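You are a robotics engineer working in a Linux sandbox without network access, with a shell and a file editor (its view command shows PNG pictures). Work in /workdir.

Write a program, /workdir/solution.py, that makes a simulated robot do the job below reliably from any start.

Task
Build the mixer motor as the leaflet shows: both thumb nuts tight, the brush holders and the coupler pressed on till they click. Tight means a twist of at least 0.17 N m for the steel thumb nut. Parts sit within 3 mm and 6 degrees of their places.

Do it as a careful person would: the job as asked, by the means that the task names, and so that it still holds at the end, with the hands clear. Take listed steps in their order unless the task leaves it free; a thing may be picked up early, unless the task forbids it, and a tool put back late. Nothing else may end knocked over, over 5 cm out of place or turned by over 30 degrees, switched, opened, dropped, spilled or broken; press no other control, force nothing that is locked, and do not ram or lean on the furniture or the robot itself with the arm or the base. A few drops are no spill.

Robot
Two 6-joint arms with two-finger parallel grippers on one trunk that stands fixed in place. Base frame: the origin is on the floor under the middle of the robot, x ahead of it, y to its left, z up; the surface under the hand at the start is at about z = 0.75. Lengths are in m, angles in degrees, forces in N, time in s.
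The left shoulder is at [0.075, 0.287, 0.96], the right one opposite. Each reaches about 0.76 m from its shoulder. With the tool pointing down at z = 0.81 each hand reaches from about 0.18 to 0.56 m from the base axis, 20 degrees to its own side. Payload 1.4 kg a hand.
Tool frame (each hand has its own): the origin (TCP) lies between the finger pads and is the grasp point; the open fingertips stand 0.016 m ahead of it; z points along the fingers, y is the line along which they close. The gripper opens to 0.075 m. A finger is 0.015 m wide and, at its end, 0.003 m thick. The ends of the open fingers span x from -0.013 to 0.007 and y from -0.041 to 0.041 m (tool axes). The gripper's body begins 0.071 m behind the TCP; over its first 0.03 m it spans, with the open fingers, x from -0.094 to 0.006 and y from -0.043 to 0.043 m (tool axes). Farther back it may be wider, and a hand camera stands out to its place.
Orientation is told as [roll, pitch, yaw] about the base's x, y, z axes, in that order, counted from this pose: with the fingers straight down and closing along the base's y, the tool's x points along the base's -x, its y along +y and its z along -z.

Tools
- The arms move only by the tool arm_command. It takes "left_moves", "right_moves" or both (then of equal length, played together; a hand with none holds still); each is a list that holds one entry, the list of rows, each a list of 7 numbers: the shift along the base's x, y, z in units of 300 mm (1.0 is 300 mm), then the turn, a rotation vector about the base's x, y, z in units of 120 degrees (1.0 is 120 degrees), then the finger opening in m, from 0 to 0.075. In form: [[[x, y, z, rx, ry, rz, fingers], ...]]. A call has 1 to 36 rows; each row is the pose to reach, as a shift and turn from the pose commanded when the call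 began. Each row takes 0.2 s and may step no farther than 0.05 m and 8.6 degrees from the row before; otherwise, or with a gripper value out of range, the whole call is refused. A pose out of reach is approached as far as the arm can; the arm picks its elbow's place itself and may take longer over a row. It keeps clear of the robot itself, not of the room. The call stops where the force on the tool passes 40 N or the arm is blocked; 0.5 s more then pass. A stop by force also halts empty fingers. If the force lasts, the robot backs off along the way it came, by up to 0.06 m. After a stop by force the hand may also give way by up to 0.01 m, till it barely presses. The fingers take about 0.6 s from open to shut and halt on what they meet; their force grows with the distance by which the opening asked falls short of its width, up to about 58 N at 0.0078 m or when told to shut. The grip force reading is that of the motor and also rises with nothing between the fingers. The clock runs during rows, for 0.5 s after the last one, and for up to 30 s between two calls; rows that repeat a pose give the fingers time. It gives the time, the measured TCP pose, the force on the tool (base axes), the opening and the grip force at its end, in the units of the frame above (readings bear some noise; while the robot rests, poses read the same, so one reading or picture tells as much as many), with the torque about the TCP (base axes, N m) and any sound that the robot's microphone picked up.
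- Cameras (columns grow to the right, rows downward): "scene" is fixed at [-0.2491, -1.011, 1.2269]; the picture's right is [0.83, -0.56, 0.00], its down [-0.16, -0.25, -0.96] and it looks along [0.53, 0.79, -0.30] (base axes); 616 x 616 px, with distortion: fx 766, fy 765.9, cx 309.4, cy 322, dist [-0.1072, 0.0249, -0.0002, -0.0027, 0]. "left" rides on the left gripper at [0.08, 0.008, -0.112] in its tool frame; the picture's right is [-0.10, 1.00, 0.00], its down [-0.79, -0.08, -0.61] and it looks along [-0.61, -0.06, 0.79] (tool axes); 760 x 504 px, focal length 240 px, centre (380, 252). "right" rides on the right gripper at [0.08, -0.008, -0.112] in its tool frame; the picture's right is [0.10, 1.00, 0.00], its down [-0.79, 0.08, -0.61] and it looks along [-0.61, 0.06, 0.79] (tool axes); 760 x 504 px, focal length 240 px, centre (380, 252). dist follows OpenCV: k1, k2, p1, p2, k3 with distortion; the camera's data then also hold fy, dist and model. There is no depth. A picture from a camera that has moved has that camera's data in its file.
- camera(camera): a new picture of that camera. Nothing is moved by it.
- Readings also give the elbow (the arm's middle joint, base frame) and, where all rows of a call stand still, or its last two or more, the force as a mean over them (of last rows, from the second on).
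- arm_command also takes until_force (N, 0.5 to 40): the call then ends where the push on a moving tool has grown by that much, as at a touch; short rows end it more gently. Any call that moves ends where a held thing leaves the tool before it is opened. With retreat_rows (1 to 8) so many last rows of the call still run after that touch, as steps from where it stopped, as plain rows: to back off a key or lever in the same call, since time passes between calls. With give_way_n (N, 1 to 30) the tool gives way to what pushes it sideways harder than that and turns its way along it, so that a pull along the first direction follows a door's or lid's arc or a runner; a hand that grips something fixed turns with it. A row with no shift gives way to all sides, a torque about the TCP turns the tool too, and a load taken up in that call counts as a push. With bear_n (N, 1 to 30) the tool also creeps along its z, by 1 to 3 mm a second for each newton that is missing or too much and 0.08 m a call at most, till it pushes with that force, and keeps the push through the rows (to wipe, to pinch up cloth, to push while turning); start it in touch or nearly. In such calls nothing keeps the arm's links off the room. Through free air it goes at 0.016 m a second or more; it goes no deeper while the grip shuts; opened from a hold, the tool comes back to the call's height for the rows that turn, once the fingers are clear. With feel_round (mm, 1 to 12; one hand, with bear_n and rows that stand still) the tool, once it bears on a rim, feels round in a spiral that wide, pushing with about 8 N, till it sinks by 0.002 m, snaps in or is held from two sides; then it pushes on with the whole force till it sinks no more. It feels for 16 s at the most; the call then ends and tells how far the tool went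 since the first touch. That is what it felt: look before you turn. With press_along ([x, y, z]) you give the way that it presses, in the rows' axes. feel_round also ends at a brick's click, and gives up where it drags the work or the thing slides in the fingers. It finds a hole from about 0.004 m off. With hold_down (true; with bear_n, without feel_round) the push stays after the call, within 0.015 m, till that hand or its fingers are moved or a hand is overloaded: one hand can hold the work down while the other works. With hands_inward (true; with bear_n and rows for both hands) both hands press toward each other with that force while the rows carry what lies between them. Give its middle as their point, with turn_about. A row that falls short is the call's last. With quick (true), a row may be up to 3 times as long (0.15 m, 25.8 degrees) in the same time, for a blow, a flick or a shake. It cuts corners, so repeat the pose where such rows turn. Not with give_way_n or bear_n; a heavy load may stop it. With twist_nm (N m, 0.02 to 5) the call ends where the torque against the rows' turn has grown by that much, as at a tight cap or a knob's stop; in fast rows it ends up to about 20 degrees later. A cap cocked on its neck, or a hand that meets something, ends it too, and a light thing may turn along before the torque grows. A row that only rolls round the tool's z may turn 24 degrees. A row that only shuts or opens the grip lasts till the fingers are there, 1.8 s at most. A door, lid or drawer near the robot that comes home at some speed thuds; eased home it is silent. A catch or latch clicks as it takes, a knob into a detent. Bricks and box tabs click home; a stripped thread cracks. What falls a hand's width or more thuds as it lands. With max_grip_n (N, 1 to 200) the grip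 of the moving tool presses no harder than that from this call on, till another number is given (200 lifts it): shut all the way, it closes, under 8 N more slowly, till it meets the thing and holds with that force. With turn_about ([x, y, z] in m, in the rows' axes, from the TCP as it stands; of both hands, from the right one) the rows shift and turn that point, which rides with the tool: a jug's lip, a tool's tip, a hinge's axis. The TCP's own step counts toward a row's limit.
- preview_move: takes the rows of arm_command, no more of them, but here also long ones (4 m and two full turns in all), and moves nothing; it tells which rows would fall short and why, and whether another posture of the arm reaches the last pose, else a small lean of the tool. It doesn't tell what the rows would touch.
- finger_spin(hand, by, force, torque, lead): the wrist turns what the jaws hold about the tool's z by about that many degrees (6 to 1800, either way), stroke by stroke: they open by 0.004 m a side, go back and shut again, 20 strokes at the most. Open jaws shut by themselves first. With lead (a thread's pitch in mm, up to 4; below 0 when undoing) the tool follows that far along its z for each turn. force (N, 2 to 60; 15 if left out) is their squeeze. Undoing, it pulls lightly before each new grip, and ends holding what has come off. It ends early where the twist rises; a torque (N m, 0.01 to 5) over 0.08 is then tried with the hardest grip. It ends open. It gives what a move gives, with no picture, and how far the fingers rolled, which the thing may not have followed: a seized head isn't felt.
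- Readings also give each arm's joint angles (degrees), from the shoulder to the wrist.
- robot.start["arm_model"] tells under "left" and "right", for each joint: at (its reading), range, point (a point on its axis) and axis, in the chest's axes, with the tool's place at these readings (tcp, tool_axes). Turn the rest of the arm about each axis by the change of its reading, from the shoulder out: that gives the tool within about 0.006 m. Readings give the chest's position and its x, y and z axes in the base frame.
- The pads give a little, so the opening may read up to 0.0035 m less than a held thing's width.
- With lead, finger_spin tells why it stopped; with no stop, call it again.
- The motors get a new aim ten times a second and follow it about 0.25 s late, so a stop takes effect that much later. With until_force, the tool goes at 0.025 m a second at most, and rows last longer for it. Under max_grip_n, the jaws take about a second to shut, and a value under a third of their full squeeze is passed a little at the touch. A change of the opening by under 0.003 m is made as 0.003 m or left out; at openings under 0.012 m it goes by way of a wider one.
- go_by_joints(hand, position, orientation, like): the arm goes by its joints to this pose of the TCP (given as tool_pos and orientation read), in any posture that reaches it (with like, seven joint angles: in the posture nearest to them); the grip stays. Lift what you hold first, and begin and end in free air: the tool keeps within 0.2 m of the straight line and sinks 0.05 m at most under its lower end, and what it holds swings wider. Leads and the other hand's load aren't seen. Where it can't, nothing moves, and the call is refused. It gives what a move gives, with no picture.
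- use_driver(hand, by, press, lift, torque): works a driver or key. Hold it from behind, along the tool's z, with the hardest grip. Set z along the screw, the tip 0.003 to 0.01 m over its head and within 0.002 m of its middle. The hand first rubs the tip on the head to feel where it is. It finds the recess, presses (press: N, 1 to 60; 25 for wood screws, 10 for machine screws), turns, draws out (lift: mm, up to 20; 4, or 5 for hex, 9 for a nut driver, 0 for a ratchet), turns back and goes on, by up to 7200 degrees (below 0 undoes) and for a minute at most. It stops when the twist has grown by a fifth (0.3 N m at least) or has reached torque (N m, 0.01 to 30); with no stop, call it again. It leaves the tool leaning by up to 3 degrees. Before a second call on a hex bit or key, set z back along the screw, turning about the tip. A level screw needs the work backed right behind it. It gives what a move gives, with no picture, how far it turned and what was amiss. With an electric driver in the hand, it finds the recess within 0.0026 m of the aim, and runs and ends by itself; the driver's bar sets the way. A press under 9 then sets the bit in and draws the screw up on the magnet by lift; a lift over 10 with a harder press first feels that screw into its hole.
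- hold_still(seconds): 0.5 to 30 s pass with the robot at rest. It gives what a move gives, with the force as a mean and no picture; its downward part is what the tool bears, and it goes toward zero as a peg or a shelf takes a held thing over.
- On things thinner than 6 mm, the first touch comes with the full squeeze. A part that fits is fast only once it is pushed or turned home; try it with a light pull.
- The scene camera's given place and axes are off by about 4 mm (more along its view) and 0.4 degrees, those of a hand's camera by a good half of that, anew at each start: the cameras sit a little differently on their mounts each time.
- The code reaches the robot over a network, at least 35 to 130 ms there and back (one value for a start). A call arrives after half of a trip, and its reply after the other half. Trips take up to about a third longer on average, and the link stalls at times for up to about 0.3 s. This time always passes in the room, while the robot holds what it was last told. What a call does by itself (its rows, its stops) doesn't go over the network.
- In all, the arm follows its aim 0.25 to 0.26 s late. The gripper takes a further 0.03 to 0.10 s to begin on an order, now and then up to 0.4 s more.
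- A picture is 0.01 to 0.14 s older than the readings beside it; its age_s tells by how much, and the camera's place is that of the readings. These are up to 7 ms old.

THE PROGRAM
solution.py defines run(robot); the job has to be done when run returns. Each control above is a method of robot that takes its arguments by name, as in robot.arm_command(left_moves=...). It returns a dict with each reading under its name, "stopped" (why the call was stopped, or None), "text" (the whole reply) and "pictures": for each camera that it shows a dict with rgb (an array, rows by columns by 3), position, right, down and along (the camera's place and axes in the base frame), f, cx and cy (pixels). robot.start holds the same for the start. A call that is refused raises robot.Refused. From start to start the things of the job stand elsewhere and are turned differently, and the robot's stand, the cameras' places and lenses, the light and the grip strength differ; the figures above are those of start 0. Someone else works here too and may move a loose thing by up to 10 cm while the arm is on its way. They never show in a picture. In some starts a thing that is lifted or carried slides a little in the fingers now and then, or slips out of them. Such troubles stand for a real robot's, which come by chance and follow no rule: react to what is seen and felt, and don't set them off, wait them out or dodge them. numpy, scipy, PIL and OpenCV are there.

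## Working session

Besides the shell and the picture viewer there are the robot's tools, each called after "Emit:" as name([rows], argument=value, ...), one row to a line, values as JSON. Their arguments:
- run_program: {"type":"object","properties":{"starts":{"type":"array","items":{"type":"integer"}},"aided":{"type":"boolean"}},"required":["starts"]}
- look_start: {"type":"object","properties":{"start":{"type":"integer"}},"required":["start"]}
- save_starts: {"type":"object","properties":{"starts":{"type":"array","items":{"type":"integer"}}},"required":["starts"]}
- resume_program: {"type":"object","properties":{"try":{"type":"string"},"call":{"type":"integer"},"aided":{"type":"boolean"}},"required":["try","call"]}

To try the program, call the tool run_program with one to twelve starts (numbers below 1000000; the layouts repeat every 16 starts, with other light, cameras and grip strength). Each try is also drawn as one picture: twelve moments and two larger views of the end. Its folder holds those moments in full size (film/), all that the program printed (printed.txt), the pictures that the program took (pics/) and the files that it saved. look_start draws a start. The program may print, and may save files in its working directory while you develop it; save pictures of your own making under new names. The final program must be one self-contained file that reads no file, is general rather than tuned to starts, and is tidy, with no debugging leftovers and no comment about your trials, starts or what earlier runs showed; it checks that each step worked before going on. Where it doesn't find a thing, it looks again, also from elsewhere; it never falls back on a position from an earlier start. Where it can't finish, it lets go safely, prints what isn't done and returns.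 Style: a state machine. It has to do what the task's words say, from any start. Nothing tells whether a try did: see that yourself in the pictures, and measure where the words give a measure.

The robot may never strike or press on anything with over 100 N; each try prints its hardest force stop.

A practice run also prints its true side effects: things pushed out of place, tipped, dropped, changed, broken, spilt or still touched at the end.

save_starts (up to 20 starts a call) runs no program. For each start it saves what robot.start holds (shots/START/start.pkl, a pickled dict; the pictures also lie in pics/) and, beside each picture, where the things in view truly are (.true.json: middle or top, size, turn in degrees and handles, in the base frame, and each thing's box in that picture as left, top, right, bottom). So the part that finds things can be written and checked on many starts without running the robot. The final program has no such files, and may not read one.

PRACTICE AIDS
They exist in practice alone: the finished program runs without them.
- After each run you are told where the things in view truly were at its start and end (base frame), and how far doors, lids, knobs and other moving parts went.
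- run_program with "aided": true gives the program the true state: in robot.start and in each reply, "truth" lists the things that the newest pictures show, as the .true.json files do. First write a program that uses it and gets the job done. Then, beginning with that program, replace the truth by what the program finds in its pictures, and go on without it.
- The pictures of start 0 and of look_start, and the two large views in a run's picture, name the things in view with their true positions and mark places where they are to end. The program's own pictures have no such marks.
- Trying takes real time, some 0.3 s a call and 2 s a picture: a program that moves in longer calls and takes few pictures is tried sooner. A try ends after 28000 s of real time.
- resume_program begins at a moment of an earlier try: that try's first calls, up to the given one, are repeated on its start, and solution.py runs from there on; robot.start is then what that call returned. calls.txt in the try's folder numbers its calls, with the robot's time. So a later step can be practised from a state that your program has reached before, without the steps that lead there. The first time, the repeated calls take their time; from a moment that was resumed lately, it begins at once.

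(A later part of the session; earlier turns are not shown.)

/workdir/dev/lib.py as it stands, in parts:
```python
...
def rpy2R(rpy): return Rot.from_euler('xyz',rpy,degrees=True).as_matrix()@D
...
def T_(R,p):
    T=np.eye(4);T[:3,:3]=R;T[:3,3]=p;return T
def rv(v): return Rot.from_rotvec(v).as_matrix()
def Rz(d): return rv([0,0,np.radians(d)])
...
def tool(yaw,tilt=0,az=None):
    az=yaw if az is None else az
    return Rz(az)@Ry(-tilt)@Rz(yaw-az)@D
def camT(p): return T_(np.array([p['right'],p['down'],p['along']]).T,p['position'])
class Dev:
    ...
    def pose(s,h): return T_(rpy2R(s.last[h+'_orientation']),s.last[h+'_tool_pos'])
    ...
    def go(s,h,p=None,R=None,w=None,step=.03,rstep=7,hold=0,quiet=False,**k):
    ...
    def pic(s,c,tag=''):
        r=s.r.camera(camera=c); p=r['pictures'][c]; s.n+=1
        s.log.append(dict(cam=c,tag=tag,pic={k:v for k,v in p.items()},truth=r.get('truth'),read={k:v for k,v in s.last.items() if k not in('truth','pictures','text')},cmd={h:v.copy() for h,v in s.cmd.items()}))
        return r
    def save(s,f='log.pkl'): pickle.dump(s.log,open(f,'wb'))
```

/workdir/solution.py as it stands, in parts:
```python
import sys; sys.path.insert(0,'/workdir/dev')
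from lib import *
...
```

```bash
cd /workdir; cat > dev/sfm.py <<'E'
import sys; sys.path.insert(0,'/workdir/dev')
from lib import *
import scipy.sparse as sp
from scipy.sparse.csgraph import connected_components
def gmask():
    m=np.full((504,760),255,np.uint8)
    cv2.fillPoly(m,[np.array([[325,205],[195,335],[240,420],[275,504],[490,504],[530,420],[585,335],[435,205],[428,325],[335,325]])],0)
    return m
def feats(rgb,mask):
    g=cv2.cvtColor(rgb,cv2.COLOR_RGB2GRAY)
    k,d=cv2.SIFT_create(2500,contrastThreshold=.012,enable_precise_upscale=True).detectAndCompute(g,mask)
    d=np.sqrt(d/d.sum(1,keepdims=True))
    return np.array([p.pt for p in k]),d.astype(np.float32)
def skew(v):
    S=np.zeros(v.shape[:-1]+(3,3));S[...,0,1]=-v[...,2];S[...,0,2]=v[...,1];S[...,1,0]=v[...,2];S[...,1,2]=-v[...,0];S[...,2,0]=-v[...,1];S[...,2,1]=v[...,0];return S
def ba(Ts,T0,X,ci,pi,xy,f,iters=15,c=1.0,sp_=.02,sr=.2):
    n=len(Ts);m=len(X);Ts=Ts.copy();X=X.copy();lam=1e-4
    for it in range(iters):
        R=Ts[ci,:3,:3];d=X[pi]-Ts[ci,:3,3];P=np.einsum('nji,nj->ni',R,d);z=np.maximum(P[:,2],.02)
        r=(P[:,:2]/z[:,None]-xy)*f[ci,None];e=np.linalg.norm(r,axis=1);w=1/(1+(e/c)**2)*(P[:,2]>.02)
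        A=np.zeros((len(r),2,3));A[:,0,0]=A[:,1,1]=1/z;A[:,:,2]=-P[:,:2]/z[:,None]**2;A*=f[ci,None,None]
        Jx=A@R.transpose(0,2,1);Jc=np.concatenate([-Jx,Jx@skew(d)],2)
        V=np.zeros((m,3,3));np.add.at(V,pi,w[:,None,None]*Jx.transpose(0,2,1)@Jx);V+=np.eye(3)*(1e-1+lam*np.trace(V,axis1=1,axis2=2)[:,None,None]*1e-2)
        gx=np.zeros((m,3));np.add.at(gx,pi,w[:,None]*np.einsum('nki,nk->ni',Jx,r))
        U=np.zeros((n,6,6));np.add.at(U,ci,w[:,None,None]*Jc.transpose(0,2,1)@Jc)
        gc=np.zeros((n,6));np.add.at(gc,ci,w[:,None]*np.einsum('nki,nk->ni',Jc,r))
        pr=np.array([1/sp_**2]*3+[1/sr**2]*3);U+=np.diag(pr)
        gc+=pr*np.c_[Ts[:,:3,3]-T0[:,:3,3],Rot.from_matrix(Ts[:,:3,:3]@T0[:,:3,:3].transpose(0,2,1)).as_rotvec()]
        Wm=w[:,None,None]*Jc.transpose(0,2,1)@Jx
        rows=(ci[:,None,None]*6+np.arange(6)[:,None])+np.zeros((1,1,3),int);cols=(pi[:,None,None]*3+np.arange(3))+np.zeros((1,6,1),int)
        Vi=np.linalg.inv(V);W=sp.csr_matrix((Wm.ravel(),(rows.ravel(),cols.ravel())),shape=(6*n,3*m));Y=sp.csr_matrix(((Wm@Vi[pi]).ravel(),(rows.ravel(),cols.ravel())),shape=(6*n,3*m))
        S=sp.block_diag(U).toarray()-(Y@W.T).toarray()
        dc=-np.linalg.solve(S,gc.ravel()-Y@gx.ravel());dx=-np.einsum('nij,nj->ni',Vi,gx+(W.T@dc).reshape(-1,3));dc=dc.reshape(-1,6)
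        Ts[:,:3,3]+=dc[:,:3];Ts[:,:3,:3]=Rot.from_rotvec(dc[:,3:]).as_matrix()@Ts[:,:3,:3];X+=dx
    return Ts,X,e
def triang(Ts,ci,pi,xy,m):
    d=np.einsum('nij,nj->ni',Ts[ci,:3,:3],np.c_[xy,np.ones(len(xy))]);d/=np.linalg.norm(d,axis=1)[:,None]
    M=np.eye(3)-d[:,:,None]*d[:,None,:];A=np.zeros((m,3,3));b=np.zeros((m,3));np.add.at(A,pi,M);np.add.at(b,pi,np.einsum('nij,nj->ni',M,Ts[ci,:3,3]))
    far=np.zeros((m,3));far[pi]=Ts[ci,:3,3]+d*.5
    return np.linalg.solve(A+1e-5*np.eye(3),(b+1e-5*far)[...,None])[...,0]
def run(dirn):
    L=[l for l in pickle.load(open(dirn+'/log.pkl','rb')) if l['cam']!='scene']
    F=[feats(l['pic']['rgb'],gmask()) for l in L];T0=np.array([camT(l['pic']) for l in L]);f=np.array([l['pic']['f'] for l in L])
    N=[(F[i][0]+.5-[380,252])/f[i] for i in range(len(L))];off=np.cumsum([0]+[len(x) for x in N]);E=[]
    for i in range(len(L)):
        dist=np.linalg.norm(T0[:,:3,3]-T0[i,:3,3],axis=1)+.15*np.linalg.norm(T0[:,:3,2]-T0[i,:3,2],axis=1)
        for j in np.argsort(dist)[1:20]:
            S=F[i][1]@F[j][1].T;a=S.argmax(1);b=S.argmax(0);s1=S[np.arange(len(a)),a];S[np.arange(len(a)),a]=0;s2=S.max(1)
            k=np.nonzero((b[a]==np.arange(len(a)))&((1-s1)<.55*(1-s2)))[0]
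            if len(k)<25: continue
            Rr=T0[j,:3,:3].T@T0[i,:3,:3];t=T0[j,:3,:3].T@(T0[i,:3,3]-T0[j,:3,3])
            _,inl=cv2.findEssentialMat(N[i][k],N[j][a[k]],np.eye(3),cv2.RANSAC,.999,.8/240)
            if inl is None or inl.sum()<20: continue
            k=k[inl.ravel()>0];E.append(np.c_[k+off[i],a[k]+off[j]])
    E=np.vstack(E);nc,lab=connected_components(sp.coo_matrix((np.ones(len(E)),(E[:,0],E[:,1])),shape=(off[-1],)*2),directed=False)
    cam=np.repeat(np.arange(len(L)),np.diff(off));xy=np.vstack(N)
    cnt=np.bincount(lab);uq=np.bincount(np.unique(np.c_[lab,cam],axis=0)[:,0]);ok=((cnt>=3)&(uq>=cnt*.9))[lab]
    ci=cam[ok];xy=xy[ok];pi=np.unique(lab[ok],return_inverse=True)[1];m=pi.max()+1
    Ts=T0.copy()
    for c in(15,6,2,1,.5):
        X=triang(Ts,ci,pi,xy,m);Ts,X,e=ba(Ts,T0,X,ci,pi,xy,f,8,c);print(c,m,len(e),np.median(e),(e<1).mean())
    print('obs per cam',np.bincount(ci[e<1],minlength=len(L)))
    pickle.dump(dict(Ts=Ts,X=X,ci=ci,pi=pi,xy=xy,e=e),open(dirn+'/sfm.pkl','wb'))
if __name__=='__main__': run(sys.argv[1])
E
(OMP_NUM_THREADS=1 python3 dev/sfm.py runs/004_start0 > /tmp/o1 2>&1 &  OMP_NUM_THREADS=1 python3 dev/sfm.py runs/004_start2 > /tmp/o2 2>&1; wait); cat /tmp/o1 /tmp/o2
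cat > /tmp/an.py <<'E'
import sys; sys.path.insert(0,'/workdir/dev')
from lib import *
np.set_printoptions(suppress=True,linewidth=200,precision=2)
dn=sys.argv[1]
L=[l for l in pickle.load(open(dn+'/log.pkl','rb')) if l['cam']!='scene'];S=pickle.load(open(dn+'/sfm.pkl','rb'))
for l,T in list(zip(L,S['Ts'])):
    h=l['cam'];C=camT(l['pic']);P=T_(rpy2R(l['read'][h+'_orientation']),l['read'][h+'_tool_pos']);Pt=T@np.linalg.inv(C)@P
    E=np.linalg.inv(P)@Pt
    if h=='left': print(h[0],l['tag'],np.array(l['read'][h+'_joint angles'])[[0,1,3,4,5,6]].round(0),'dTCP',(1e3*(Pt-P)[:3,3]).round(1),'rot world',Rot.from_matrix(Pt[:3,:3]@P[:3,:3].T).as_rotvec(degrees=True),'tool',Rot.from_matrix(E[:3,:3]).as_rotvec(degrees=True))
E
python3 /tmp/an.py runs/004_start0
```

```text
15 7322 47500 0.3303482883941187 0.8588
6 7322 47500 0.30129291860492835 0.8760631578947369
2 7322 47500 0.2858485806681208 0.8884842105263158
1 7322 47500 0.2690431328349938 0.8906105263157895
0.5 7322 47500 0.2410837261418789 0.8811578947368421
obs per cam [ 486  562  712  518  848  291  492  470  694  870  784  866  737  550
  644  912  548  604  893  892  354  701  557  611  656  682 1139 1169
 1260 1117 1214  974 1109 1174 1156 1147  408  429  383  165  463  424
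  446  349   96  179  167  508  101   61  474  360   28   70  409   63
  377  459   59   79   96   92  639  678  656  699  663  662  659  714
  681  666]
15 7709 49587 0.3700380750700961 0.8544779881823865
6 7709 49587 0.3108970629760874 0.8808357029060035
2 7709 49587 0.2902232690916734 0.8918063202048924
1 7709 49587 0.27284386612366507 0.8922903180269022
0.5 7709 49587 0.24428781228593183 0.8834573577752234
obs per cam [ 241  449  512  492  659  159  347  376  543  683  565  713  556  405
  510  689  436  517  700  681  365  505  305  528  547  445 1081 1030
 1021 1102 1085 1061  969 1007  989 1000  590  455  559  185  708  594
  636  400  148  297  289  526  244  172  622  522   69   58  489  161
  480  712  148  151  178  138 1138 1049 1085 1078 1144 1119 1041 1117
 1111 1122]
l rnd [-12.  18.  97.  65.  90.  45.] dTCP [0.9 1.2 2.9] rot world [ 1.54 -0.44 -0.81] tool [-0.47 -1.53  0.8 ]
l rnd [ 32.  34.  68.  78.  90. -38.] dTCP [ 2.2 -0.4  3.4] rot world [ 1.39 -1.62 -0.54] tool [-1.99  0.78  0.55]
l rnd [34. 22. 82. 76. 90. -7.] dTCP [1.9 0.8 2. ] rot world [ 1.48 -1.56 -0.68] tool [-2.14 -0.21  0.67]
l rnd [ 36.  14. 101.  66.  90.  45.] dTCP [0.9 1.7 1. ] rot world [ 1.38 -1.74 -0.68] tool [-1.09 -1.94  0.67]
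l rnd [-11.  19.  83.  78.  90.  20.] dTCP [1.2 2.1 3. ] rot world [ 1.51 -0.53 -0.65] tool [-1.01 -1.24  0.65]
l rnd [  2. -10. 122.  54.  95. -40.] dTCP [1.6 2.7 4.7] rot world [ 1.38 -0.73 -0.24] tool [-1.46  0.29  0.5 ]
l rnd [ 20.  15.  88.  61.  91. -42.] dTCP [1.2 0.3 4.5] rot world [ 1.37 -0.97 -0.16] tool [-1.42  0.7   0.57]
l rnd [  7. -12. 117.  61.  84.  12.] dTCP [0.1 2.6 2.4] rot world [ 1.65 -0.89 -0.55] tool [-1.41 -0.89  1.01]
l rnd [18. 34. 67. 78. 90. 37.] dTCP [1.  0.1 1.8] rot world [ 1.61 -1.26 -0.73] tool [-1.11 -1.72  0.74]
l rnd [-0. 28. 83. 70. 90. 34.] dTCP [1.2 1.  2.5] rot world [ 1.61 -0.72 -0.73] tool [-0.92 -1.51  0.72]
l rnd [ -7.  -0. 107.  73.  90.  38.] dTCP [0.3 2.  2.2] rot world [ 1.62 -0.68 -0.92] tool [-0.66 -1.63  0.92]
l rnd [  6.  -4. 113.  71.  90.  40.] dTCP [0.3 2.9 2.1] rot world [ 1.52 -0.98 -0.76] tool [-0.72 -1.66  0.75]
l rnd [  3. -19. 126.  49.  85.  53.] dTCP [-0.7  1.9  1.8] rot world [ 1.47 -0.79 -0.25] tool [-0.27 -1.4   0.91]
l rnd [ 31.  37.  61.  81.  90. -39.] dTCP [ 1.9 -1.2  3.1] rot world [ 1.41 -1.43 -0.72] tool [-1.81  0.85  0.72]
l rnd [ 1. 41. 51. 88. 90. 15.] dTCP [1.5 0.5 2.8] rot world [ 1.57 -0.6  -0.71] tool [-1.36 -0.98  0.73]
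l rnd [ -2.   7. 113.  60.  90.  32.] dTCP [0.9 1.1 2.7] rot world [ 1.58 -0.72 -0.95] tool [-0.89 -1.48  0.96]
l rnd [ 34.   3. 107.  59.  80. -24.] dTCP [1.5 2.6 2.1] rot world [ 1.58 -1.54 -0.32] tool [-1.98  0.61  0.81]
l rnd [ 26.  10. 108.  61.  90.  24.] dTCP [0.9 1.7 2.2] rot world [ 1.46 -1.45 -0.83] tool [-1.5  -1.4   0.84]
l rnd [ 9. 27. 80. 72. 90. 43.] dTCP [ 0.3 -0.6  2.4] rot world [ 1.65 -0.89 -0.96] tool [-0.86 -1.65  0.97]
l rnd [ 10.  -2. 122.  47.  83.  56.] dTCP [-0.2  2.6  1.3] rot world [ 1.72 -0.94 -0.3 ] tool [-0.5  -1.74  0.79]
l rnd [ 45.   7. 110.  63.  90.  48.] dTCP [0.9 1.7 0.1] rot world [ 1.14 -1.97 -0.62] tool [-1.03 -2.02  0.64]
l rnd [ 30.   1. 110.  55.  92.   6.] dTCP [-0.1  0.9  2.7] rot world [ 1.43 -1.43 -0.51] tool [-1.68 -0.76  0.97]
l rnd [ 6. 23. 87. 57. 82. -7.] dTCP [0.7 0.4 3. ] rot world [ 1.69 -0.72 -0.37] tool [-1.67 -0.24  0.82]
l rnd [ 39.   8. 107.  64.  90.  -6.] dTCP [1.9 1.2 2.1] rot world [ 1.29 -1.69 -0.75] tool [-2.09 -0.29  0.77]
l rnd [ 6. 27. 74. 66. 98. 30.] dTCP [ 0.1 -2.4  3.4] rot world [ 1.4  -0.63 -0.75] tool [-0.77 -1.16  0.98]
l rnd [ 20.  17. 100.  49.  84.   5.] dTCP [0.1 0.9 1.8] rot world [ 1.67 -1.07 -0.44] tool [-1.74 -0.48  0.93]
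l rep [36. 40. 65. 75. 90. 32.] dTCP [0.3 0.4 0.2] rot world [ 1.54 -1.5  -0.68] tool [-1.63 -1.39  0.69]
l rep [36. 40. 65. 75. 90. 32.] dTCP [-0.6 -1.3  0.7] rot world [ 1.44 -1.63 -0.84] tool [-1.53 -1.53  0.86]
l rep [36. 40. 65. 74. 90. 32.] dTCP [ 0.4 -0.1  0.8] rot world [ 1.44 -1.66 -0.71] tool [-1.54 -1.55  0.73]
l rep [36. 40. 66. 74. 90. 32.] dTCP [-0.9 -0.7  0.4] rot world [ 1.52 -1.53 -0.84] tool [-1.61 -1.43  0.86]
l rep [36. 40. 65. 75. 90. 32.] dTCP [-0.4 -0.5  0.7] rot world [ 1.48 -1.55 -0.78] tool [-1.58 -1.45  0.81]
l rep [36. 40. 65. 74. 90. 32.] dTCP [-0.6 -0.8  0.4] rot world [ 1.53 -1.5  -0.81] tool [-1.62 -1.4   0.84]
l rep [36. 40. 65. 75. 90. 32.] dTCP [0.6 0.1 0.5] rot world [ 1.49 -1.65 -0.6 ] tool [-1.58 -1.55  0.62]
l rep [36. 41. 65. 75. 90. 32.] dTCP [-0.7 -0.8  0.3] rot world [ 1.54 -1.61 -0.98] tool [-1.65 -1.5   0.98]
l rep [36. 40. 65. 75. 90. 32.] dTCP [-0.7 -0.8  0.7] rot world [ 1.56 -1.63 -0.86] tool [-1.65 -1.52  0.89]
l rep [36. 40. 64. 75. 90. 32.] dTCP [-0.6 -0.7  0.3] rot world [ 1.52 -1.49 -0.81] tool [-1.61 -1.39  0.82]
```

```bash
cd /workdir; cat >> dev/lib.py <<'E'
def fk(m,q,base=np.array([0,0,.96])):
    """returns T, axes(6,3), points(6,3); q in degrees (7)"""
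    R=np.eye(3);t=base.astype(float).copy();A=[];P=[]
    for k in(0,1,3,4,5,6):
        a=np.array(m['axis'][k]);a=a/np.linalg.norm(a);p=np.array(m['point'][k])
        A.append(R@a);P.append(R@p+t);Q=rv(a*np.radians(q[k]-m['at'][k]));t=t+R@(p-Q@p);R=R@Q
    return T_(R@np.array(m['tool_axes']).T,R@m['tcp']+t),np.array(A),np.array(P)
E
cat > /tmp/an.py <<'E'
import sys; sys.path.insert(0,'/workdir/dev')
from lib import *
from scipy.optimize import least_squares
np.set_printoptions(suppress=True,linewidth=200,precision=2)
dn=sys.argv[1]
L=[l for l in pickle.load(open(dn+'/log.pkl','rb')) if l['cam']!='scene'];S=pickle.load(open(dn+'/sfm.pkl','rb'))
M=L[0]['read']['arm_model'];Ts=S['Ts'];good=np.bincount(S['ci'][S['e']<1])>140
X=S['X'];cnt=np.bincount(S['pi'][S['e']<.7],minlength=len(X));Xp=X[(cnt>=6)&(abs(X[:,2]-.75)<.03)&(X[:,0]>.25)&(X[:,0]<.65)&(abs(X[:,1])<.6)]
pl=least_squares(lambda c:Xp[:,2]-c[0]-c[1]*(Xp[:,0]-.4)-c[2]*Xp[:,1],[.75,0,0],loss='cauchy',f_scale=.0005);print('plane',pl.x[0].round(4),np.degrees(pl.x[1:]),len(Xp),(abs(pl.fun)<.001).sum())
Rg=rv([-pl.x[2],pl.x[1],0]);G=T_(Rg,np.array([.4,0,.75])-Rg@[.4,0,pl.x[0]]);Ts=G@Ts
for h in('left','right'):
    Y=[];A=[];ids=[]
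    for i,(l,T) in enumerate(zip(L,Ts)):
        if l['cam']!=h or not good[i]: continue
        C=camT(l['pic']);P=T_(rpy2R(l['read'][h+'_orientation']),l['read'][h+'_tool_pos']);Pt=T@np.linalg.inv(C)@P
        F,ax,pt=fk(M[h],l['read'][h+'_joint angles']);p=P[:3,3];R=P[:3,:3]
        if i%9==0: print('fk err',(F-P)[:3,3]*1e3)
        y=np.r_[1e3*(Pt-P)[:3,3],Rot.from_matrix(Pt[:3,:3]@R.T).as_rotvec(degrees=True)];Y.append(y);ids.append(i)
        k=np.pi/180*1e3;Jp=np.cross(ax,p-pt)*k;Z=np.zeros(3)
        tq=np.array([np.cross(p-pt[j],[0,0,-1])@ax[j] for j in range(6)])
        cols={}
        for j in range(6): cols[f'q{j}']=np.r_[Jp[j],ax[j]]
        for j in(0,1,4,5): cols[f'r{j}']=np.r_[Z,ax[j]]
        for j in range(2): cols[f'cr{j}']=np.r_[Z,R[:,j]]
        for j in range(3): cols[f'cp{j}']=np.r_[R[:,j],Z]
        for j in range(2): cols[f'g{j}']=np.r_[np.eye(3)[j],Z]
        cols['s']=np.r_[(C[:3,3]-[.4,0,.75])*10,Z]
        for j in(1,2,3): cols[f'sag{j}']=np.r_[Jp[j],ax[j]]*tq[j]/.4
        for j in(1,3,4): cols[f'rsag{j}']=np.r_[Z,ax[j]]*tq[j]/.4
        A.append(np.array(list(cols.values())).T)
    Y=np.array(Y);A=np.array(A);W=np.array([1,1,1,6,6,6.])
    print(h,'mean',Y.mean(0),'sd',Y.std(0))
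    Aw=(A*W[:,None]).reshape(-1,A.shape[2]);x=np.linalg.solve(Aw.T@Aw+np.diag([.02 if k[:2] in('cp','g0','g1') else .1 for k in cols]),Aw.T@(Y*W).ravel())
    print({k:round(float(v),2) for k,v in zip(cols,x)});print('res',(Y-A@x).std(0))
E
python3 /tmp/an.py runs/004_start0;python3 /tmp/an.py runs/004_start2
```

```text
plane 0.7513 [0.02 0.09] 1146 717
fk err [ 0.13 -0.19 -0.22]
fk err [0.1  0.26 0.19]
fk err [ 0.42 -0.06  0.19]
fk err [ 0.2   0.21 -0.48]
left mean [ 0.6   0.94  0.36  1.41 -1.2  -0.66] sd [0.87 1.32 1.07 0.12 0.43 0.21]
{'q0': 1.07, 'q1': -0.53, 'q2': 0.77, 'q3': -0.77, 'q4': 1.89, 'q5': 0.2, 'r0': 0.38, 'r1': -0.5, 'r4': -0.05, 'r5': 0.46, 'cr0': -0.0, 'cr1': 0.34, 'cp0': 0.54, 'cp1': 0.69, 'cp2': -2.42, 'g0': 0.67, 'g1': 1.5, 's': 0.05, 'sag1': 0.52, 'sag2': -0.53, 'sag3': 1.15, 'rsag1': 0.13, 'rsag3': -0.24, 'rsag4': 2.84}
res [0.38 0.55 0.59 0.24 0.09 0.13]
fk err [-0.24  0.03 -0.16]
fk err [-0.11 -0.11 -0.05]
fk err [-0.19 -0.11  0.11]
fk err [ 0.5  -0.15  0.19]
right mean [-1.02 -3.98 -4.31 -2.69  1.59 -0.56] sd [2.32 3.34 1.49 0.73 0.85 0.31]
{'q0': 0.11, 'q1': -0.69, 'q2': 0.4, 'q3': 2.33, 'q4': 2.0, 'q5': 0.36, 'r0': 0.14, 'r1': -0.02, 'r4': -0.0, 'r5': 0.19, 'cr0': 0.1, 'cr1': 0.13, 'cp0': 0.22, 'cp1': 0.24, 'cp2': 2.33, 'g0': 6.18, 'g1': 3.24, 's': -0.26, 'sag1': 0.67, 'sag2': -0.17, 'sag3': 1.9, 'rsag1': 0.06, 'rsag3': -0.45, 'rsag4': 1.65}
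res [0.42 0.56 0.26 0.07 0.08 0.13]
plane 0.7487 [-1.03  0.24] 1067 449
fk err [ 0.19 -0.03 -0.15]
fk err [0.4  0.2  0.16]
fk err [ 0.09 -0.46 -0.09]
fk err [-0.13  0.35 -0.02]
left mean [-3.25 -2.67  2.17 -0.22 -2.04 -1.45] sd [1.15 1.63 1.49 0.3  0.14 0.13]
{'q0': 0.52, 'q1': -0.46, 'q2': 0.83, 'q3': -1.51, 'q4': 0.29, 'q5': -0.31, 'r0': 0.59, 'r1': -0.74, 'r4': 0.15, 'r5': -0.07, 'cr0': -0.03, 'cr1': 0.26, 'cp0': 0.22, 'cp1': -0.06, 'cp2': -3.94, 'g0': -7.79, 'g1': 1.61, 's': -0.26, 'sag1': 0.54, 'sag2': -1.27, 'sag3': 1.76, 'rsag1': 0.06, 'rsag3': -0.56, 'rsag4': 2.25}
res [0.4  0.45 0.75 0.34 0.09 0.13]
fk err [ 0.06 -0.03 -0.17]
fk err [-0.19 -0.02 -0.32]
fk err [ 0.02 -0.06 -0.36]
fk err [ 0.06 -0.17 -0.04]
right mean [-2.71 -0.3  -0.81 -1.96 -0.67  0.33] sd [1.86 1.05 0.85 0.15 0.61 0.37]
{'q0': 0.01, 'q1': -0.83, 'q2': 0.54, 'q3': -0.04, 'q4': 1.54, 'q5': -0.33, 'r0': -0.0, 'r1': 0.0, 'r4': 0.29, 'r5': -0.33, 'cr0': 0.18, 'cr1': -0.26, 'cp0': -2.05, 'cp1': -0.23, 'cp2': -1.18, 'g0': -4.75, 'g1': 4.3, 's': -0.28, 'sag1': 0.76, 'sag2': -0.13, 'sag3': 0.45, 'rsag1': 0.25, 'rsag3': 0.72, 'rsag4': -0.02}
res [0.39 0.61 0.37 0.18 0.09 0.12]
```

```bash
cd /workdir
cat >> dev/lib.py <<'E'
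def ik(h,T):
    s=1 if h=='left' else -1;R=T[:3,:3];W=T[:3,3]-.1664*R[:,2]-.044*R[:,0]-[.06,s*.3,.96]
    az=np.arctan2(W[1],W[0]);Q=Rz(-np.degrees(az))@R;z=Q[:,2]
    pit=np.arctan2(z[0],-z[2]);q6=np.arcsin(z[1])
    r=np.hypot(W[0],W[1])-.02-.0739*np.sin(pit);hh=W[2]+.0739*np.cos(pit);d=np.hypot(r,hh)
    if d>.264+.2523-.002: return None
    a1=np.arctan2(hh,r)+np.arccos((d*d+.264**2-.2523**2)/(2*d*.264));a2=np.arctan2(hh-.264*np.sin(a1),r-.264*np.cos(a1))
    ax=np.array([np.cos(pit),0,np.sin(pit)]);q7=np.arctan2(np.cross(ax,-Q[:,0])@-z,ax@-Q[:,0])
    a1,a2,pit,q6,q7,az=np.degrees([a1,a2,pit,q6,q7,az])
    return np.array([-s*az,90-a1,0,a1-a2+13.76,76.24+a2-pit,90-s*q6,s*q7])
def ok(h,T,m=3):
    q=ik(h,T)
    return q is not None and abs(q[4])<88-m and abs(q[6])<118-m and 2+m<q[3]<175-m and 2+m<q[5]<178-m and q[1]>-45
E
cat > /tmp/a.py <<'E'
import sys; sys.path.insert(0,'/workdir/dev')
from lib import *
np.set_printoptions(suppress=True,linewidth=200,precision=2)
L=[l for l in pickle.load(open('runs/004_start0/log.pkl','rb')) if l['cam']!='scene']
for l in L[::6]:
    h=l['cam'];P=T_(rpy2R(l['read'][h+'_orientation']),l['read'][h+'_tool_pos']);print(h,ik(h,P)-l['read'][h+'_joint angles'])
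E
python3 /tmp/a.py
```

```text
left [-0.03 -0.06  0.    0.01  0.02 -0.41 -0.03]
left [ 0.06  0.06  0.   -0.09  0.06 -1.4   0.07]
left [-0.02  0.02  0.    0.01 -0.1  10.09 -0.04]
left [-0.02 -0.08  0.    0.15 -0.05 -0.56 -0.02]
left [ -0.03   0.09   0.    -0.12   0.09 -16.86   0.02]
left [-0.02  0.08  0.   -0.13  0.06 -0.01 -0.02]
right [-0.02 -0.    0.   -0.05  0.01  9.38 -0.04]
right [-0.08 -0.08  0.    0.    0.01  0.58 -0.02]
right [ 0.02  0.02  0.   -0.   -0.01  2.94  0.11]
right [  0.03  -0.01   0.     0.01  -0.06 -27.82  -0.05]
right [-0.03  0.01  0.    0.03  0.   -0.52 -0.03]
right [ 0.04  0.03  0.   -0.05  0.01  0.16 -0.06]
```

```bash
cd /workdir; sed -i 's/90-s\*q6/90+s*q6/' dev/lib.py; cat > solution.py <<'E'
import sys; sys.path.insert(0,'/workdir/dev')
from lib import *
def run(robot):
    sys.stdout=open('out.txt','w')
    d=Dev(robot)
    d.go('left',[.3,.25,1.0],tool(0)); d.go('right',[.3,-.25,1.0],tool(0))
    d.go('right',[.27,-.13,1.03],tool(75,0)); 
    for yaw in (0,-90,60):
        d.go('left',[.30,.16,1.03],tool(yaw)); d.pic('right'); d.pic('scene')
    d.go('left',[.30,.16,1.03],tool(0),w=.014);d.go('left',w=.014,hold=4); d.pic('right'); d.pic('left')
    d.go('left',[.30,.16,1.03],tool(-90)); d.pic('right')
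    d.go('left',w=0,hold=4); d.pic('right'); d.pic('left')
    d.go('left',[.30,.16,1.13],tool(-90,50)); d.pic('right')
    d.go('left',w=0.075,hold=4); d.pic('right')
    d.save()
E
```

```text
(no output)
```

Emit:
run_program(starts=[5])

```text
start 5: the program ran to its end; ended at 30 s after 25 calls; force stops 0; side effects: none; picture: runs/005_start5/film.png
truly, at the start (base frame, m): motor frame middle [0.56, 0.125, 0.804], turned -179.0 degrees; ball bearing middle [0.56, 0.344, 0.755], turned 117.0 degrees; ball bearing middle [0.638, 0.009, 0.755], turned 16.0 degrees; long brass pillar middle [0.373, 0.001, 0.769], turned -147.0 degrees; short blue pillar middle [0.419, 0.029, 0.76], turned 110.0 degrees; long brass pillar middle [0.475, -0.273, 0.769], turned 160.0 degrees; short blue pillar middle [0.429, -0.277, 0.76], turned -160.0 degrees; stator middle [0.41, 0.267, 0.766], turned -104.0 degrees; armature middle [0.466, -0.112, 0.811], turned 115.0 degrees; bearing bridge middle [0.559, 0.256, 0.756], turned 88.0 degrees; cooling fan middle [0.55, 0.483, 0.759], turned 172.0 degrees; brush holder middle [0.641, 0.267, 0.758], turned 149.0 degrees; steel thumb nut middle [0.529, -0.039, 0.757], turned -139.0 degrees; brush holder middle [0.415, -0.19, 0.758], turned 86.0 degrees; steel thumb nut middle [0.656, -0.228, 0.757], turned -168.0 degrees; black coupler middle [0.513, 0.019, 0.759], turned -62.0 degrees
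truly, at the end (base frame, m): motor frame middle [0.56, 0.125, 0.804], turned -179.0 degrees; ball bearing middle [0.56, 0.344, 0.755], turned 117.0 degrees; ball bearing middle [0.638, 0.009, 0.755], turned 16.0 degrees; long brass pillar middle [0.373, 0.001, 0.769], turned -147.0 degrees; short blue pillar middle [0.419, 0.029, 0.76], turned 110.0 degrees; long brass pillar middle [0.475, -0.273, 0.769], turned 160.0 degrees; short blue pillar middle [0.429, -0.277, 0.76], turned -160.0 degrees; stator middle [0.41, 0.267, 0.766], turned -104.0 degrees; armature middle [0.466, -0.112, 0.811], turned 115.0 degrees; bearing bridge middle [0.559, 0.256, 0.756], turned 88.0 degrees; cooling fan middle [0.55, 0.483, 0.759], turned 172.0 degrees; brush holder middle [0.641, 0.267, 0.758], turned 149.0 degrees; steel thumb nut middle [0.529, -0.039, 0.757], turned -139.0 degrees; brush holder middle [0.415, -0.19, 0.758], turned 86.0 degrees; steel thumb nut middle [0.656, -0.228, 0.757], turned -168.0 degrees; black coupler middle [0.513, 0.019, 0.759], turned -62.0 degrees
```

```bash
cd /workdir; cat runs/005*/out.txt | cut -c1-250; python3 - <<'E'
import pickle,cv2,numpy as np,glob
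L=pickle.load(open(glob.glob('runs/005*/log.pkl')[0],'rb'))
ims=[cv2.rotate(l['pic']['rgb'][...,::-1].copy(),cv2.ROTATE_180) for l in L if l['cam']!='scene']
ims=[(255*(i/255)**.6).astype(np.uint8) for i in ims]
ims=[ims[k] for k in (0,1,3,5,7,9)]
cv2.imwrite('/tmp/t.png',np.vstack([np.hstack(ims[i:i+2]) for i in (0,2,4)]))
E
```

```text
GO left [0.3  0.25 1.  ] err [-3.5  0.9 -0.1] [-0.2, 0.2, -0.3] F [-2.8, 1.0, -1.5] w 0.0749 0.1 None 2.2 []
GO right [ 0.3  -0.25  1.  ] err [-0.3 -1.2 -0.2] [-0.3, 0.1, -0.1] F [-1.3, 0.2, 1.0] w 0.0749 0.1 None 4.0 []
GO right [ 0.27 -0.13  1.03] err [-0.3 -0.3  0.8] [-0.2, -0.3, 74.6] F [-1.7, -0.4, -0.8] w 0.0749 0.1 None 6.9 []
GO left [0.3  0.16 1.03] err [-1.5 -1.9  0.1] [-0.6, 0.1, 0.0] F [1.1, -1.4, 1.6] w 0.0749 0.1 None 8.4 []
GO left [0.3  0.16 1.03] err [-0.1  0.2 -0.8] [-0.2, 0.1, -89.6] F [-0.6, 0.7, -0.4] w 0.0749 0.0 None 11.7 []
GO left [0.3  0.16 1.03] err [-0.4 -0.4 -0.5] [0.2, 0.1, 59.8] F [0.8, -1.2, 0.6] w 0.0749 0.1 None 16.9 []
GO left [0.3  0.16 1.03] err [-0.6 -0.1 -0.2] [-0.2, 0.1, 0.2] F [-0.2, -0.2, -0.4] w 0.0142 0.0 None 19.4 []
GO left [0.3  0.16 1.03] err [-0.4 -0.1 -0.3] [-0.2, 0.0, 0.3] F [-0.8, -0.6, -0.5] w 0.0142 0.0 None 21.0 []
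GO left [0.3  0.16 1.03] err [ 0.6 -0.4 -0.6] [0.1, 0.1, -89.6] F [1.6, -1.1, 0.8] w 0.0142 0.0 None 24.3 []
GO left [0.3  0.16 1.03] err [ 0.7 -0.4 -0.7] [0.1, 0.2, -89.9] F [0.9, -1.1, 0.2] w 0.0 37.5 None 26.2 []
GO left [0.3  0.16 1.13] err [  0.4  -1.2 -46.6] [0.1, -27.9, -89.7] F [-1.9, 0.7, -1.9] w 0.0 37.6 None 28.0 ['left hand out of reach, approached as far as the arm can: row 5 (row 5: joint 4 at its end (1 is at the shoulder); short by 0.008 m and 3.
GO left [0.3004 0.1588 1.0834] err [-0.5 -0.2  1.4] [0.1, -28.1, -89.9] F [1.0, 0.0, 0.6] w 0.0746 0.0 None 30.0 []
```

View /tmp/t.png

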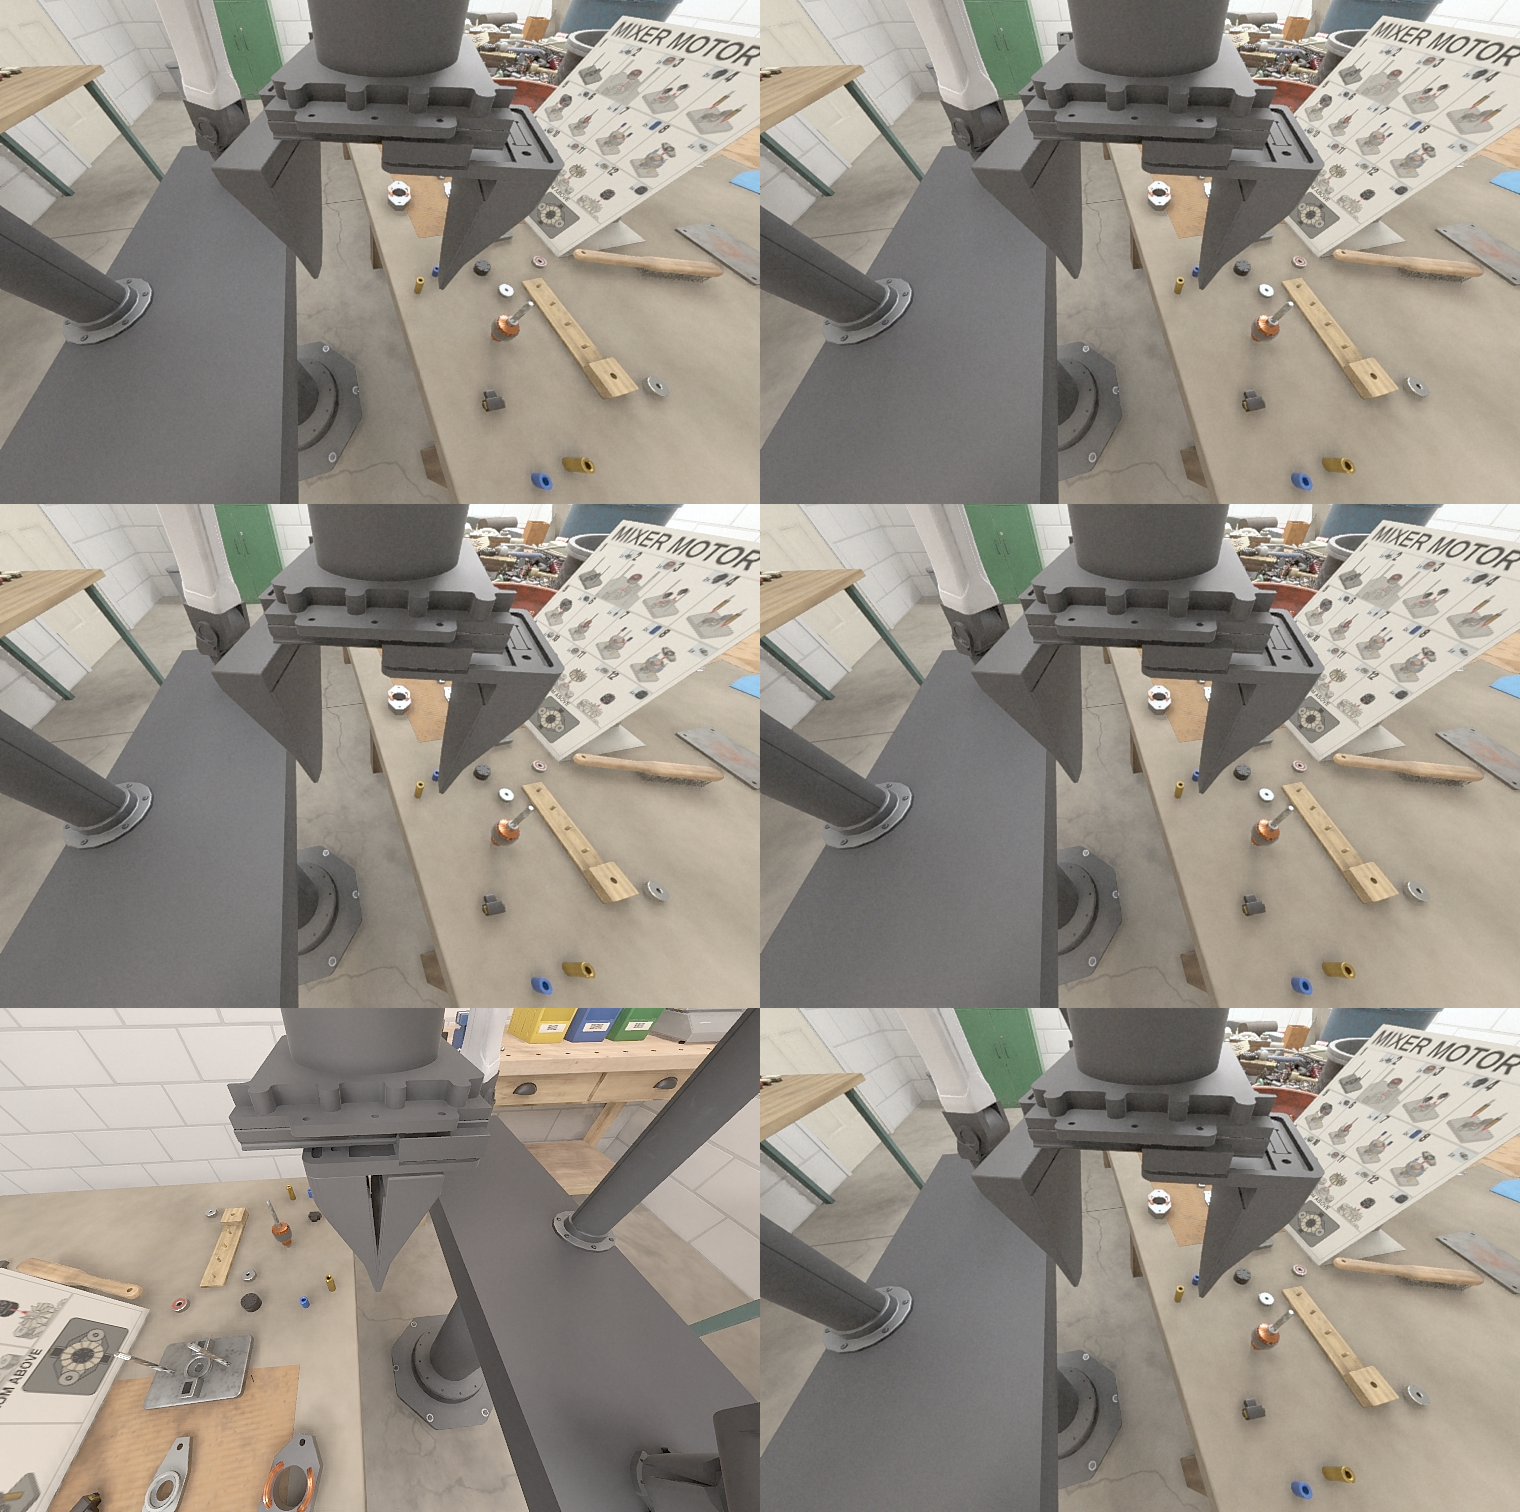

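```bash
cd /workdir; cat >> dev/lib.py <<'E'
def proj(p,X,T=None):
    T=camT(p) if T is None else T;P=(np.asarray(X)-T[:3,3])@T[:3,:3];x=P[...,0]/P[...,2];y=P[...,1]/P[...,2]
    if 'dist' in p:
        k1,k2,p1,p2,k3=p['dist'];r=x*x+y*y;g=1+k1*r+k2*r*r+k3*r**3;x,y=x*g+2*p1*x*y+p2*(r+2*x*x),y*g+p1*(r+2*y*y)+2*p2*x*y
    return np.stack([p['f']*x+p['cx']-.5,p.get('fy',p['f'])*y+p['cy']-.5],-1)
def plane_view(p,O,ex,ey,xr,yr,res,T=None):
    xs=np.arange(xr[0],xr[1],res);ys=np.arange(yr[0],yr[1],res);X=np.asarray(O)+xs[None,:,None]*np.asarray(ex)+ys[:,None,None]*np.asarray(ey)
    uv=proj(p,X,T).astype(np.float32);return cv2.remap(p['rgb'][...,::-1].copy(),uv[...,0],uv[...,1],cv2.INTER_CUBIC)
def grid(im,xr,yr,res,step,col=(0,255,0)):
    o=im.copy()
    for v in np.arange(np.ceil(xr[0]/step)*step,xr[1],step):
        u=int(round((v-xr[0])/res));cv2.line(o,(u,0),(u,im.shape[0]),col,1);cv2.putText(im,f'{v*1e3:.0f}',(u+1,10),0,.33,(0,255,255),1)
    for v in np.arange(np.ceil(yr[0]/step)*step,yr[1],step):
        u=int(round((v-yr[0])/res));cv2.line(o,(0,u),(im.shape[1],u),col,1);cv2.putText(im,f'{v*1e3:.0f}',(1,u-1),0,.33,(0,255,255),1)
    return cv2.addWeighted(im,.8,o,.2,0)
E
cat > /tmp/a.py <<'E'
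import sys; sys.path.insert(0,'/workdir/dev')
from lib import *
L=[l for l in pickle.load(open('runs/005_start5/log.pkl','rb')) if l['cam']=='scene']
out=[]
for l,ax,off in((L[0],0,[0,.04,0]),(L[1],1,[0,0,0]),(L[2],1,[-.04,0,0])):
    P=T_(rpy2R(l['read']['left_orientation']),l['read']['left_tool_pos']);R=P[:3,:3]
    print(R.T@(l['pic']['position']-P[:3,3]))
    xr=(-.15,.11) if ax==0 else (-.1,.1);yr=(-.27,.04)
    im=plane_view(l['pic'],P[:3,3]+R@off,R[:,ax],R[:,2],xr,yr,.0004);im=(255*(im/255)**.6).astype(np.uint8);out.append(grid(im,xr,yr,.0004,.02))
cv2.imwrite('/tmp/t.png',np.hstack(out))
E
python3 /tmp/a.py
```

```text
[ 0.24824344  0.80529746 -0.09040472]
[ 0.80596639 -0.24416466 -0.08104165]
[-0.56998363  0.62044685 -0.08182967]
```

View /tmp/t.png

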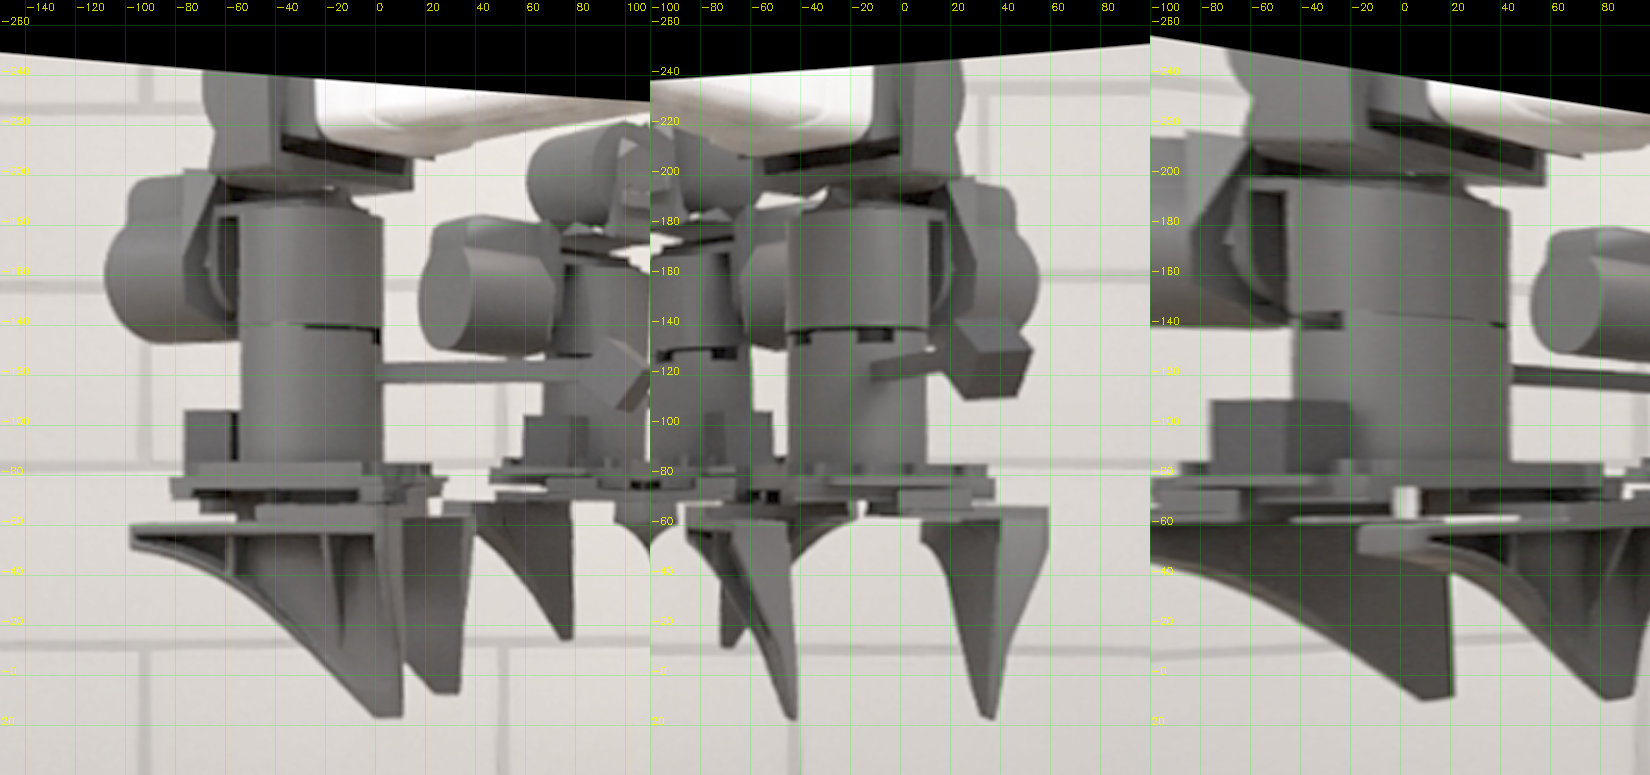

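```bash
cd /workdir
cat >> dev/lib.py <<'E'
from scipy.spatial import ConvexHull
def _hull(pts): return np.unique(ConvexHull(np.array(pts)*1e-3).equations.round(6),axis=0)
def _fing(prof): return _hull([(x,y,z) for x,z in prof for y in(0,np.interp(-z,[-16,0,55],[3,6,20.5]))])
def _box(x0,x1,y,z0,z1): return _hull([(x,v,z) for x in(x0,x1) for v in(-y,y) for z in(z0,z1)])
FING=[_fing([(6.5,16),(-5,16),(-38,-20),(-38,-68),(6.5,-68),(6.5,-55)]),_fing([(-36,-18),(-96,-51),(-96,-68),(-36,-68),(-36,-55)])]
BODY=[_box(-94,6,47,-101,-68),_box(-75,-13,31,-260,-100),_box(-15,105,22,-140,-106)]
def gdist(P,w):
    Q=P.copy();Q[...,1]=abs(Q[...,1]);d=np.min([(Q@h[:,:3].T+h[:,3]).max(-1) for h in BODY],0);Q[...,1]-=w/2
    return np.minimum(d,np.min([(Q@h[:,:3].T+h[:,3]).max(-1) for h in FING],0))
GV=np.array([(x,y,z) for x,z,yy in[(6.5,16,41),(-5,16,41),(-96,-51,58),(105,-106,22),(105,-140,22)] for y in(-yy,yy)])*1e-3
def truth_cloud(tr):
    P=[]
    for t in tr:
        c=np.array(t['centre']);s=np.array(t['size']);R=Rz(t['yaw']);z0,z1=t['foot_top_z']
        if t['name']=='motor frame':
            P+=[c*[1,1,0]+R@[x,y,0]+[0,0,z0+.028] for x in np.linspace(-.065,.065,12) for y in np.linspace(-.045,.045,9)]
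            P+=[c*[1,1,0]+R@[x,0,0]+[0,0,z] for x in(-.04,.04) for z in np.linspace(z0,z1,20)]
        else:
            if t['tilt']: s=np.array([.031,.031,0])
            P+=[c*[1,1,0]+R@[x,y,0]+[0,0,z] for x in np.linspace(-s[0]/2,s[0]/2,5) for y in np.linspace(-s[1]/2,s[1]/2,4) for z in np.arange(z1,z0,-.02)]
    return np.array(P)
def clear(T,P,w=.075):
    G=GV@T[:3,:3].T+T[:3,3]
    return min(gdist((P-T[:3,3])@T[:3,:3],w).min(),G[:,2].min()-.75,np.maximum(.16-.3-0,np.maximum(G[:,0]-.17,G[:,2]-.9)).min())
def camtool(h):
    s=1 if h=='left' else -1;z=np.array([-.08,-.008*s,.104]);z/=np.linalg.norm(z);x=np.array([-.1*s,1,0]);x/=np.linalg.norm(x);return T_(np.array([x,np.cross(z,x),z]).T,[.08,.008*s,-.112])
E
cat > solution.py <<'E'
import sys; sys.path.insert(0,'/workdir/dev')
from lib import *
def run(robot):
    sys.stdout=open('out.txt','w')
    d=Dev(robot); rng=np.random.default_rng(1); tr=robot.start['truth']; P=truth_cloud(tr); xmax=max(t['centre'][0] for t in tr)-.03
    d.go('left',[.25,.4,1.0],tool(0)); d.go('right',[.25,-.4,1.0],tool(0)); d.pic('scene')
    for h,s in(('right',-1),('left',1)):
        for k,t in sorted(enumerate(tr),key=lambda t:s*t[1]['centre'][1]):
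            c=np.array(t['centre']);fr=t['name']=='motor frame'
            if c[1]*s<-(.05 if fr else 0): continue
            if fr: c[2]=.77
            cand=[]
            for i in range(2500):
                yaw=rng.uniform(-110,110);R=tool(yaw,rng.uniform(0,45));C=R@camtool(h)[:3,:3]
                v=np.array([rng.uniform(-.7,.7),rng.uniform(-.75,-.2),1]);v/=np.linalg.norm(v);dist=rng.uniform(.07,.2)
                T=T_(C,c-C@v*dist)@np.linalg.inv(camtool(h))
                if (C@v)[2]>-.35 or T[0,3]>xmax or T[0,3]<.27 or not ok(h,T,5): continue
                U=T.copy();U[2,3]=max(.915,T[2,3])
                if not ok(h,U,5) or clear(T,P)<.018: continue
                if min(clear(T_(R,T[:3,3]+[0,0,z]),P) for z in np.arange(0,U[2,3]-T[2,3]+.01,.015))<.018: continue
                cand.append((dist*v[2],C@v,T,U))
            cand.sort(key=lambda x:x[0]);sel=[]
            for x in cand:
                if all(x[1]@y[1]<(.95 if fr else .85) for y in sel): sel.append(x)
            for _,_,T,U in sorted(sel[:7 if fr else 3],key=lambda x:ik(h,x[2])[6]):
                q0=ik(h,d.cmd[h]);q1=ik(h,U)
                if q0 is not None and abs(q0[6]-q1[6])>120: d.go(h,[.33,s*.2,.93],tool(-s*20,10),step=.045,rstep=8,quiet=True)
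                d.go(h,U[:3,3],U[:3,:3],step=.045,rstep=8);d.go(h,T[:3,3],hold=1);d.pic(h,(k,t['name']));d.go(h,U[:3,3],quiet=True);d.pic(h,'up')
        d.go(h,[.25,s*.4,1.0],tool(0))
    d.save()
E
```

```text
(no output)
```

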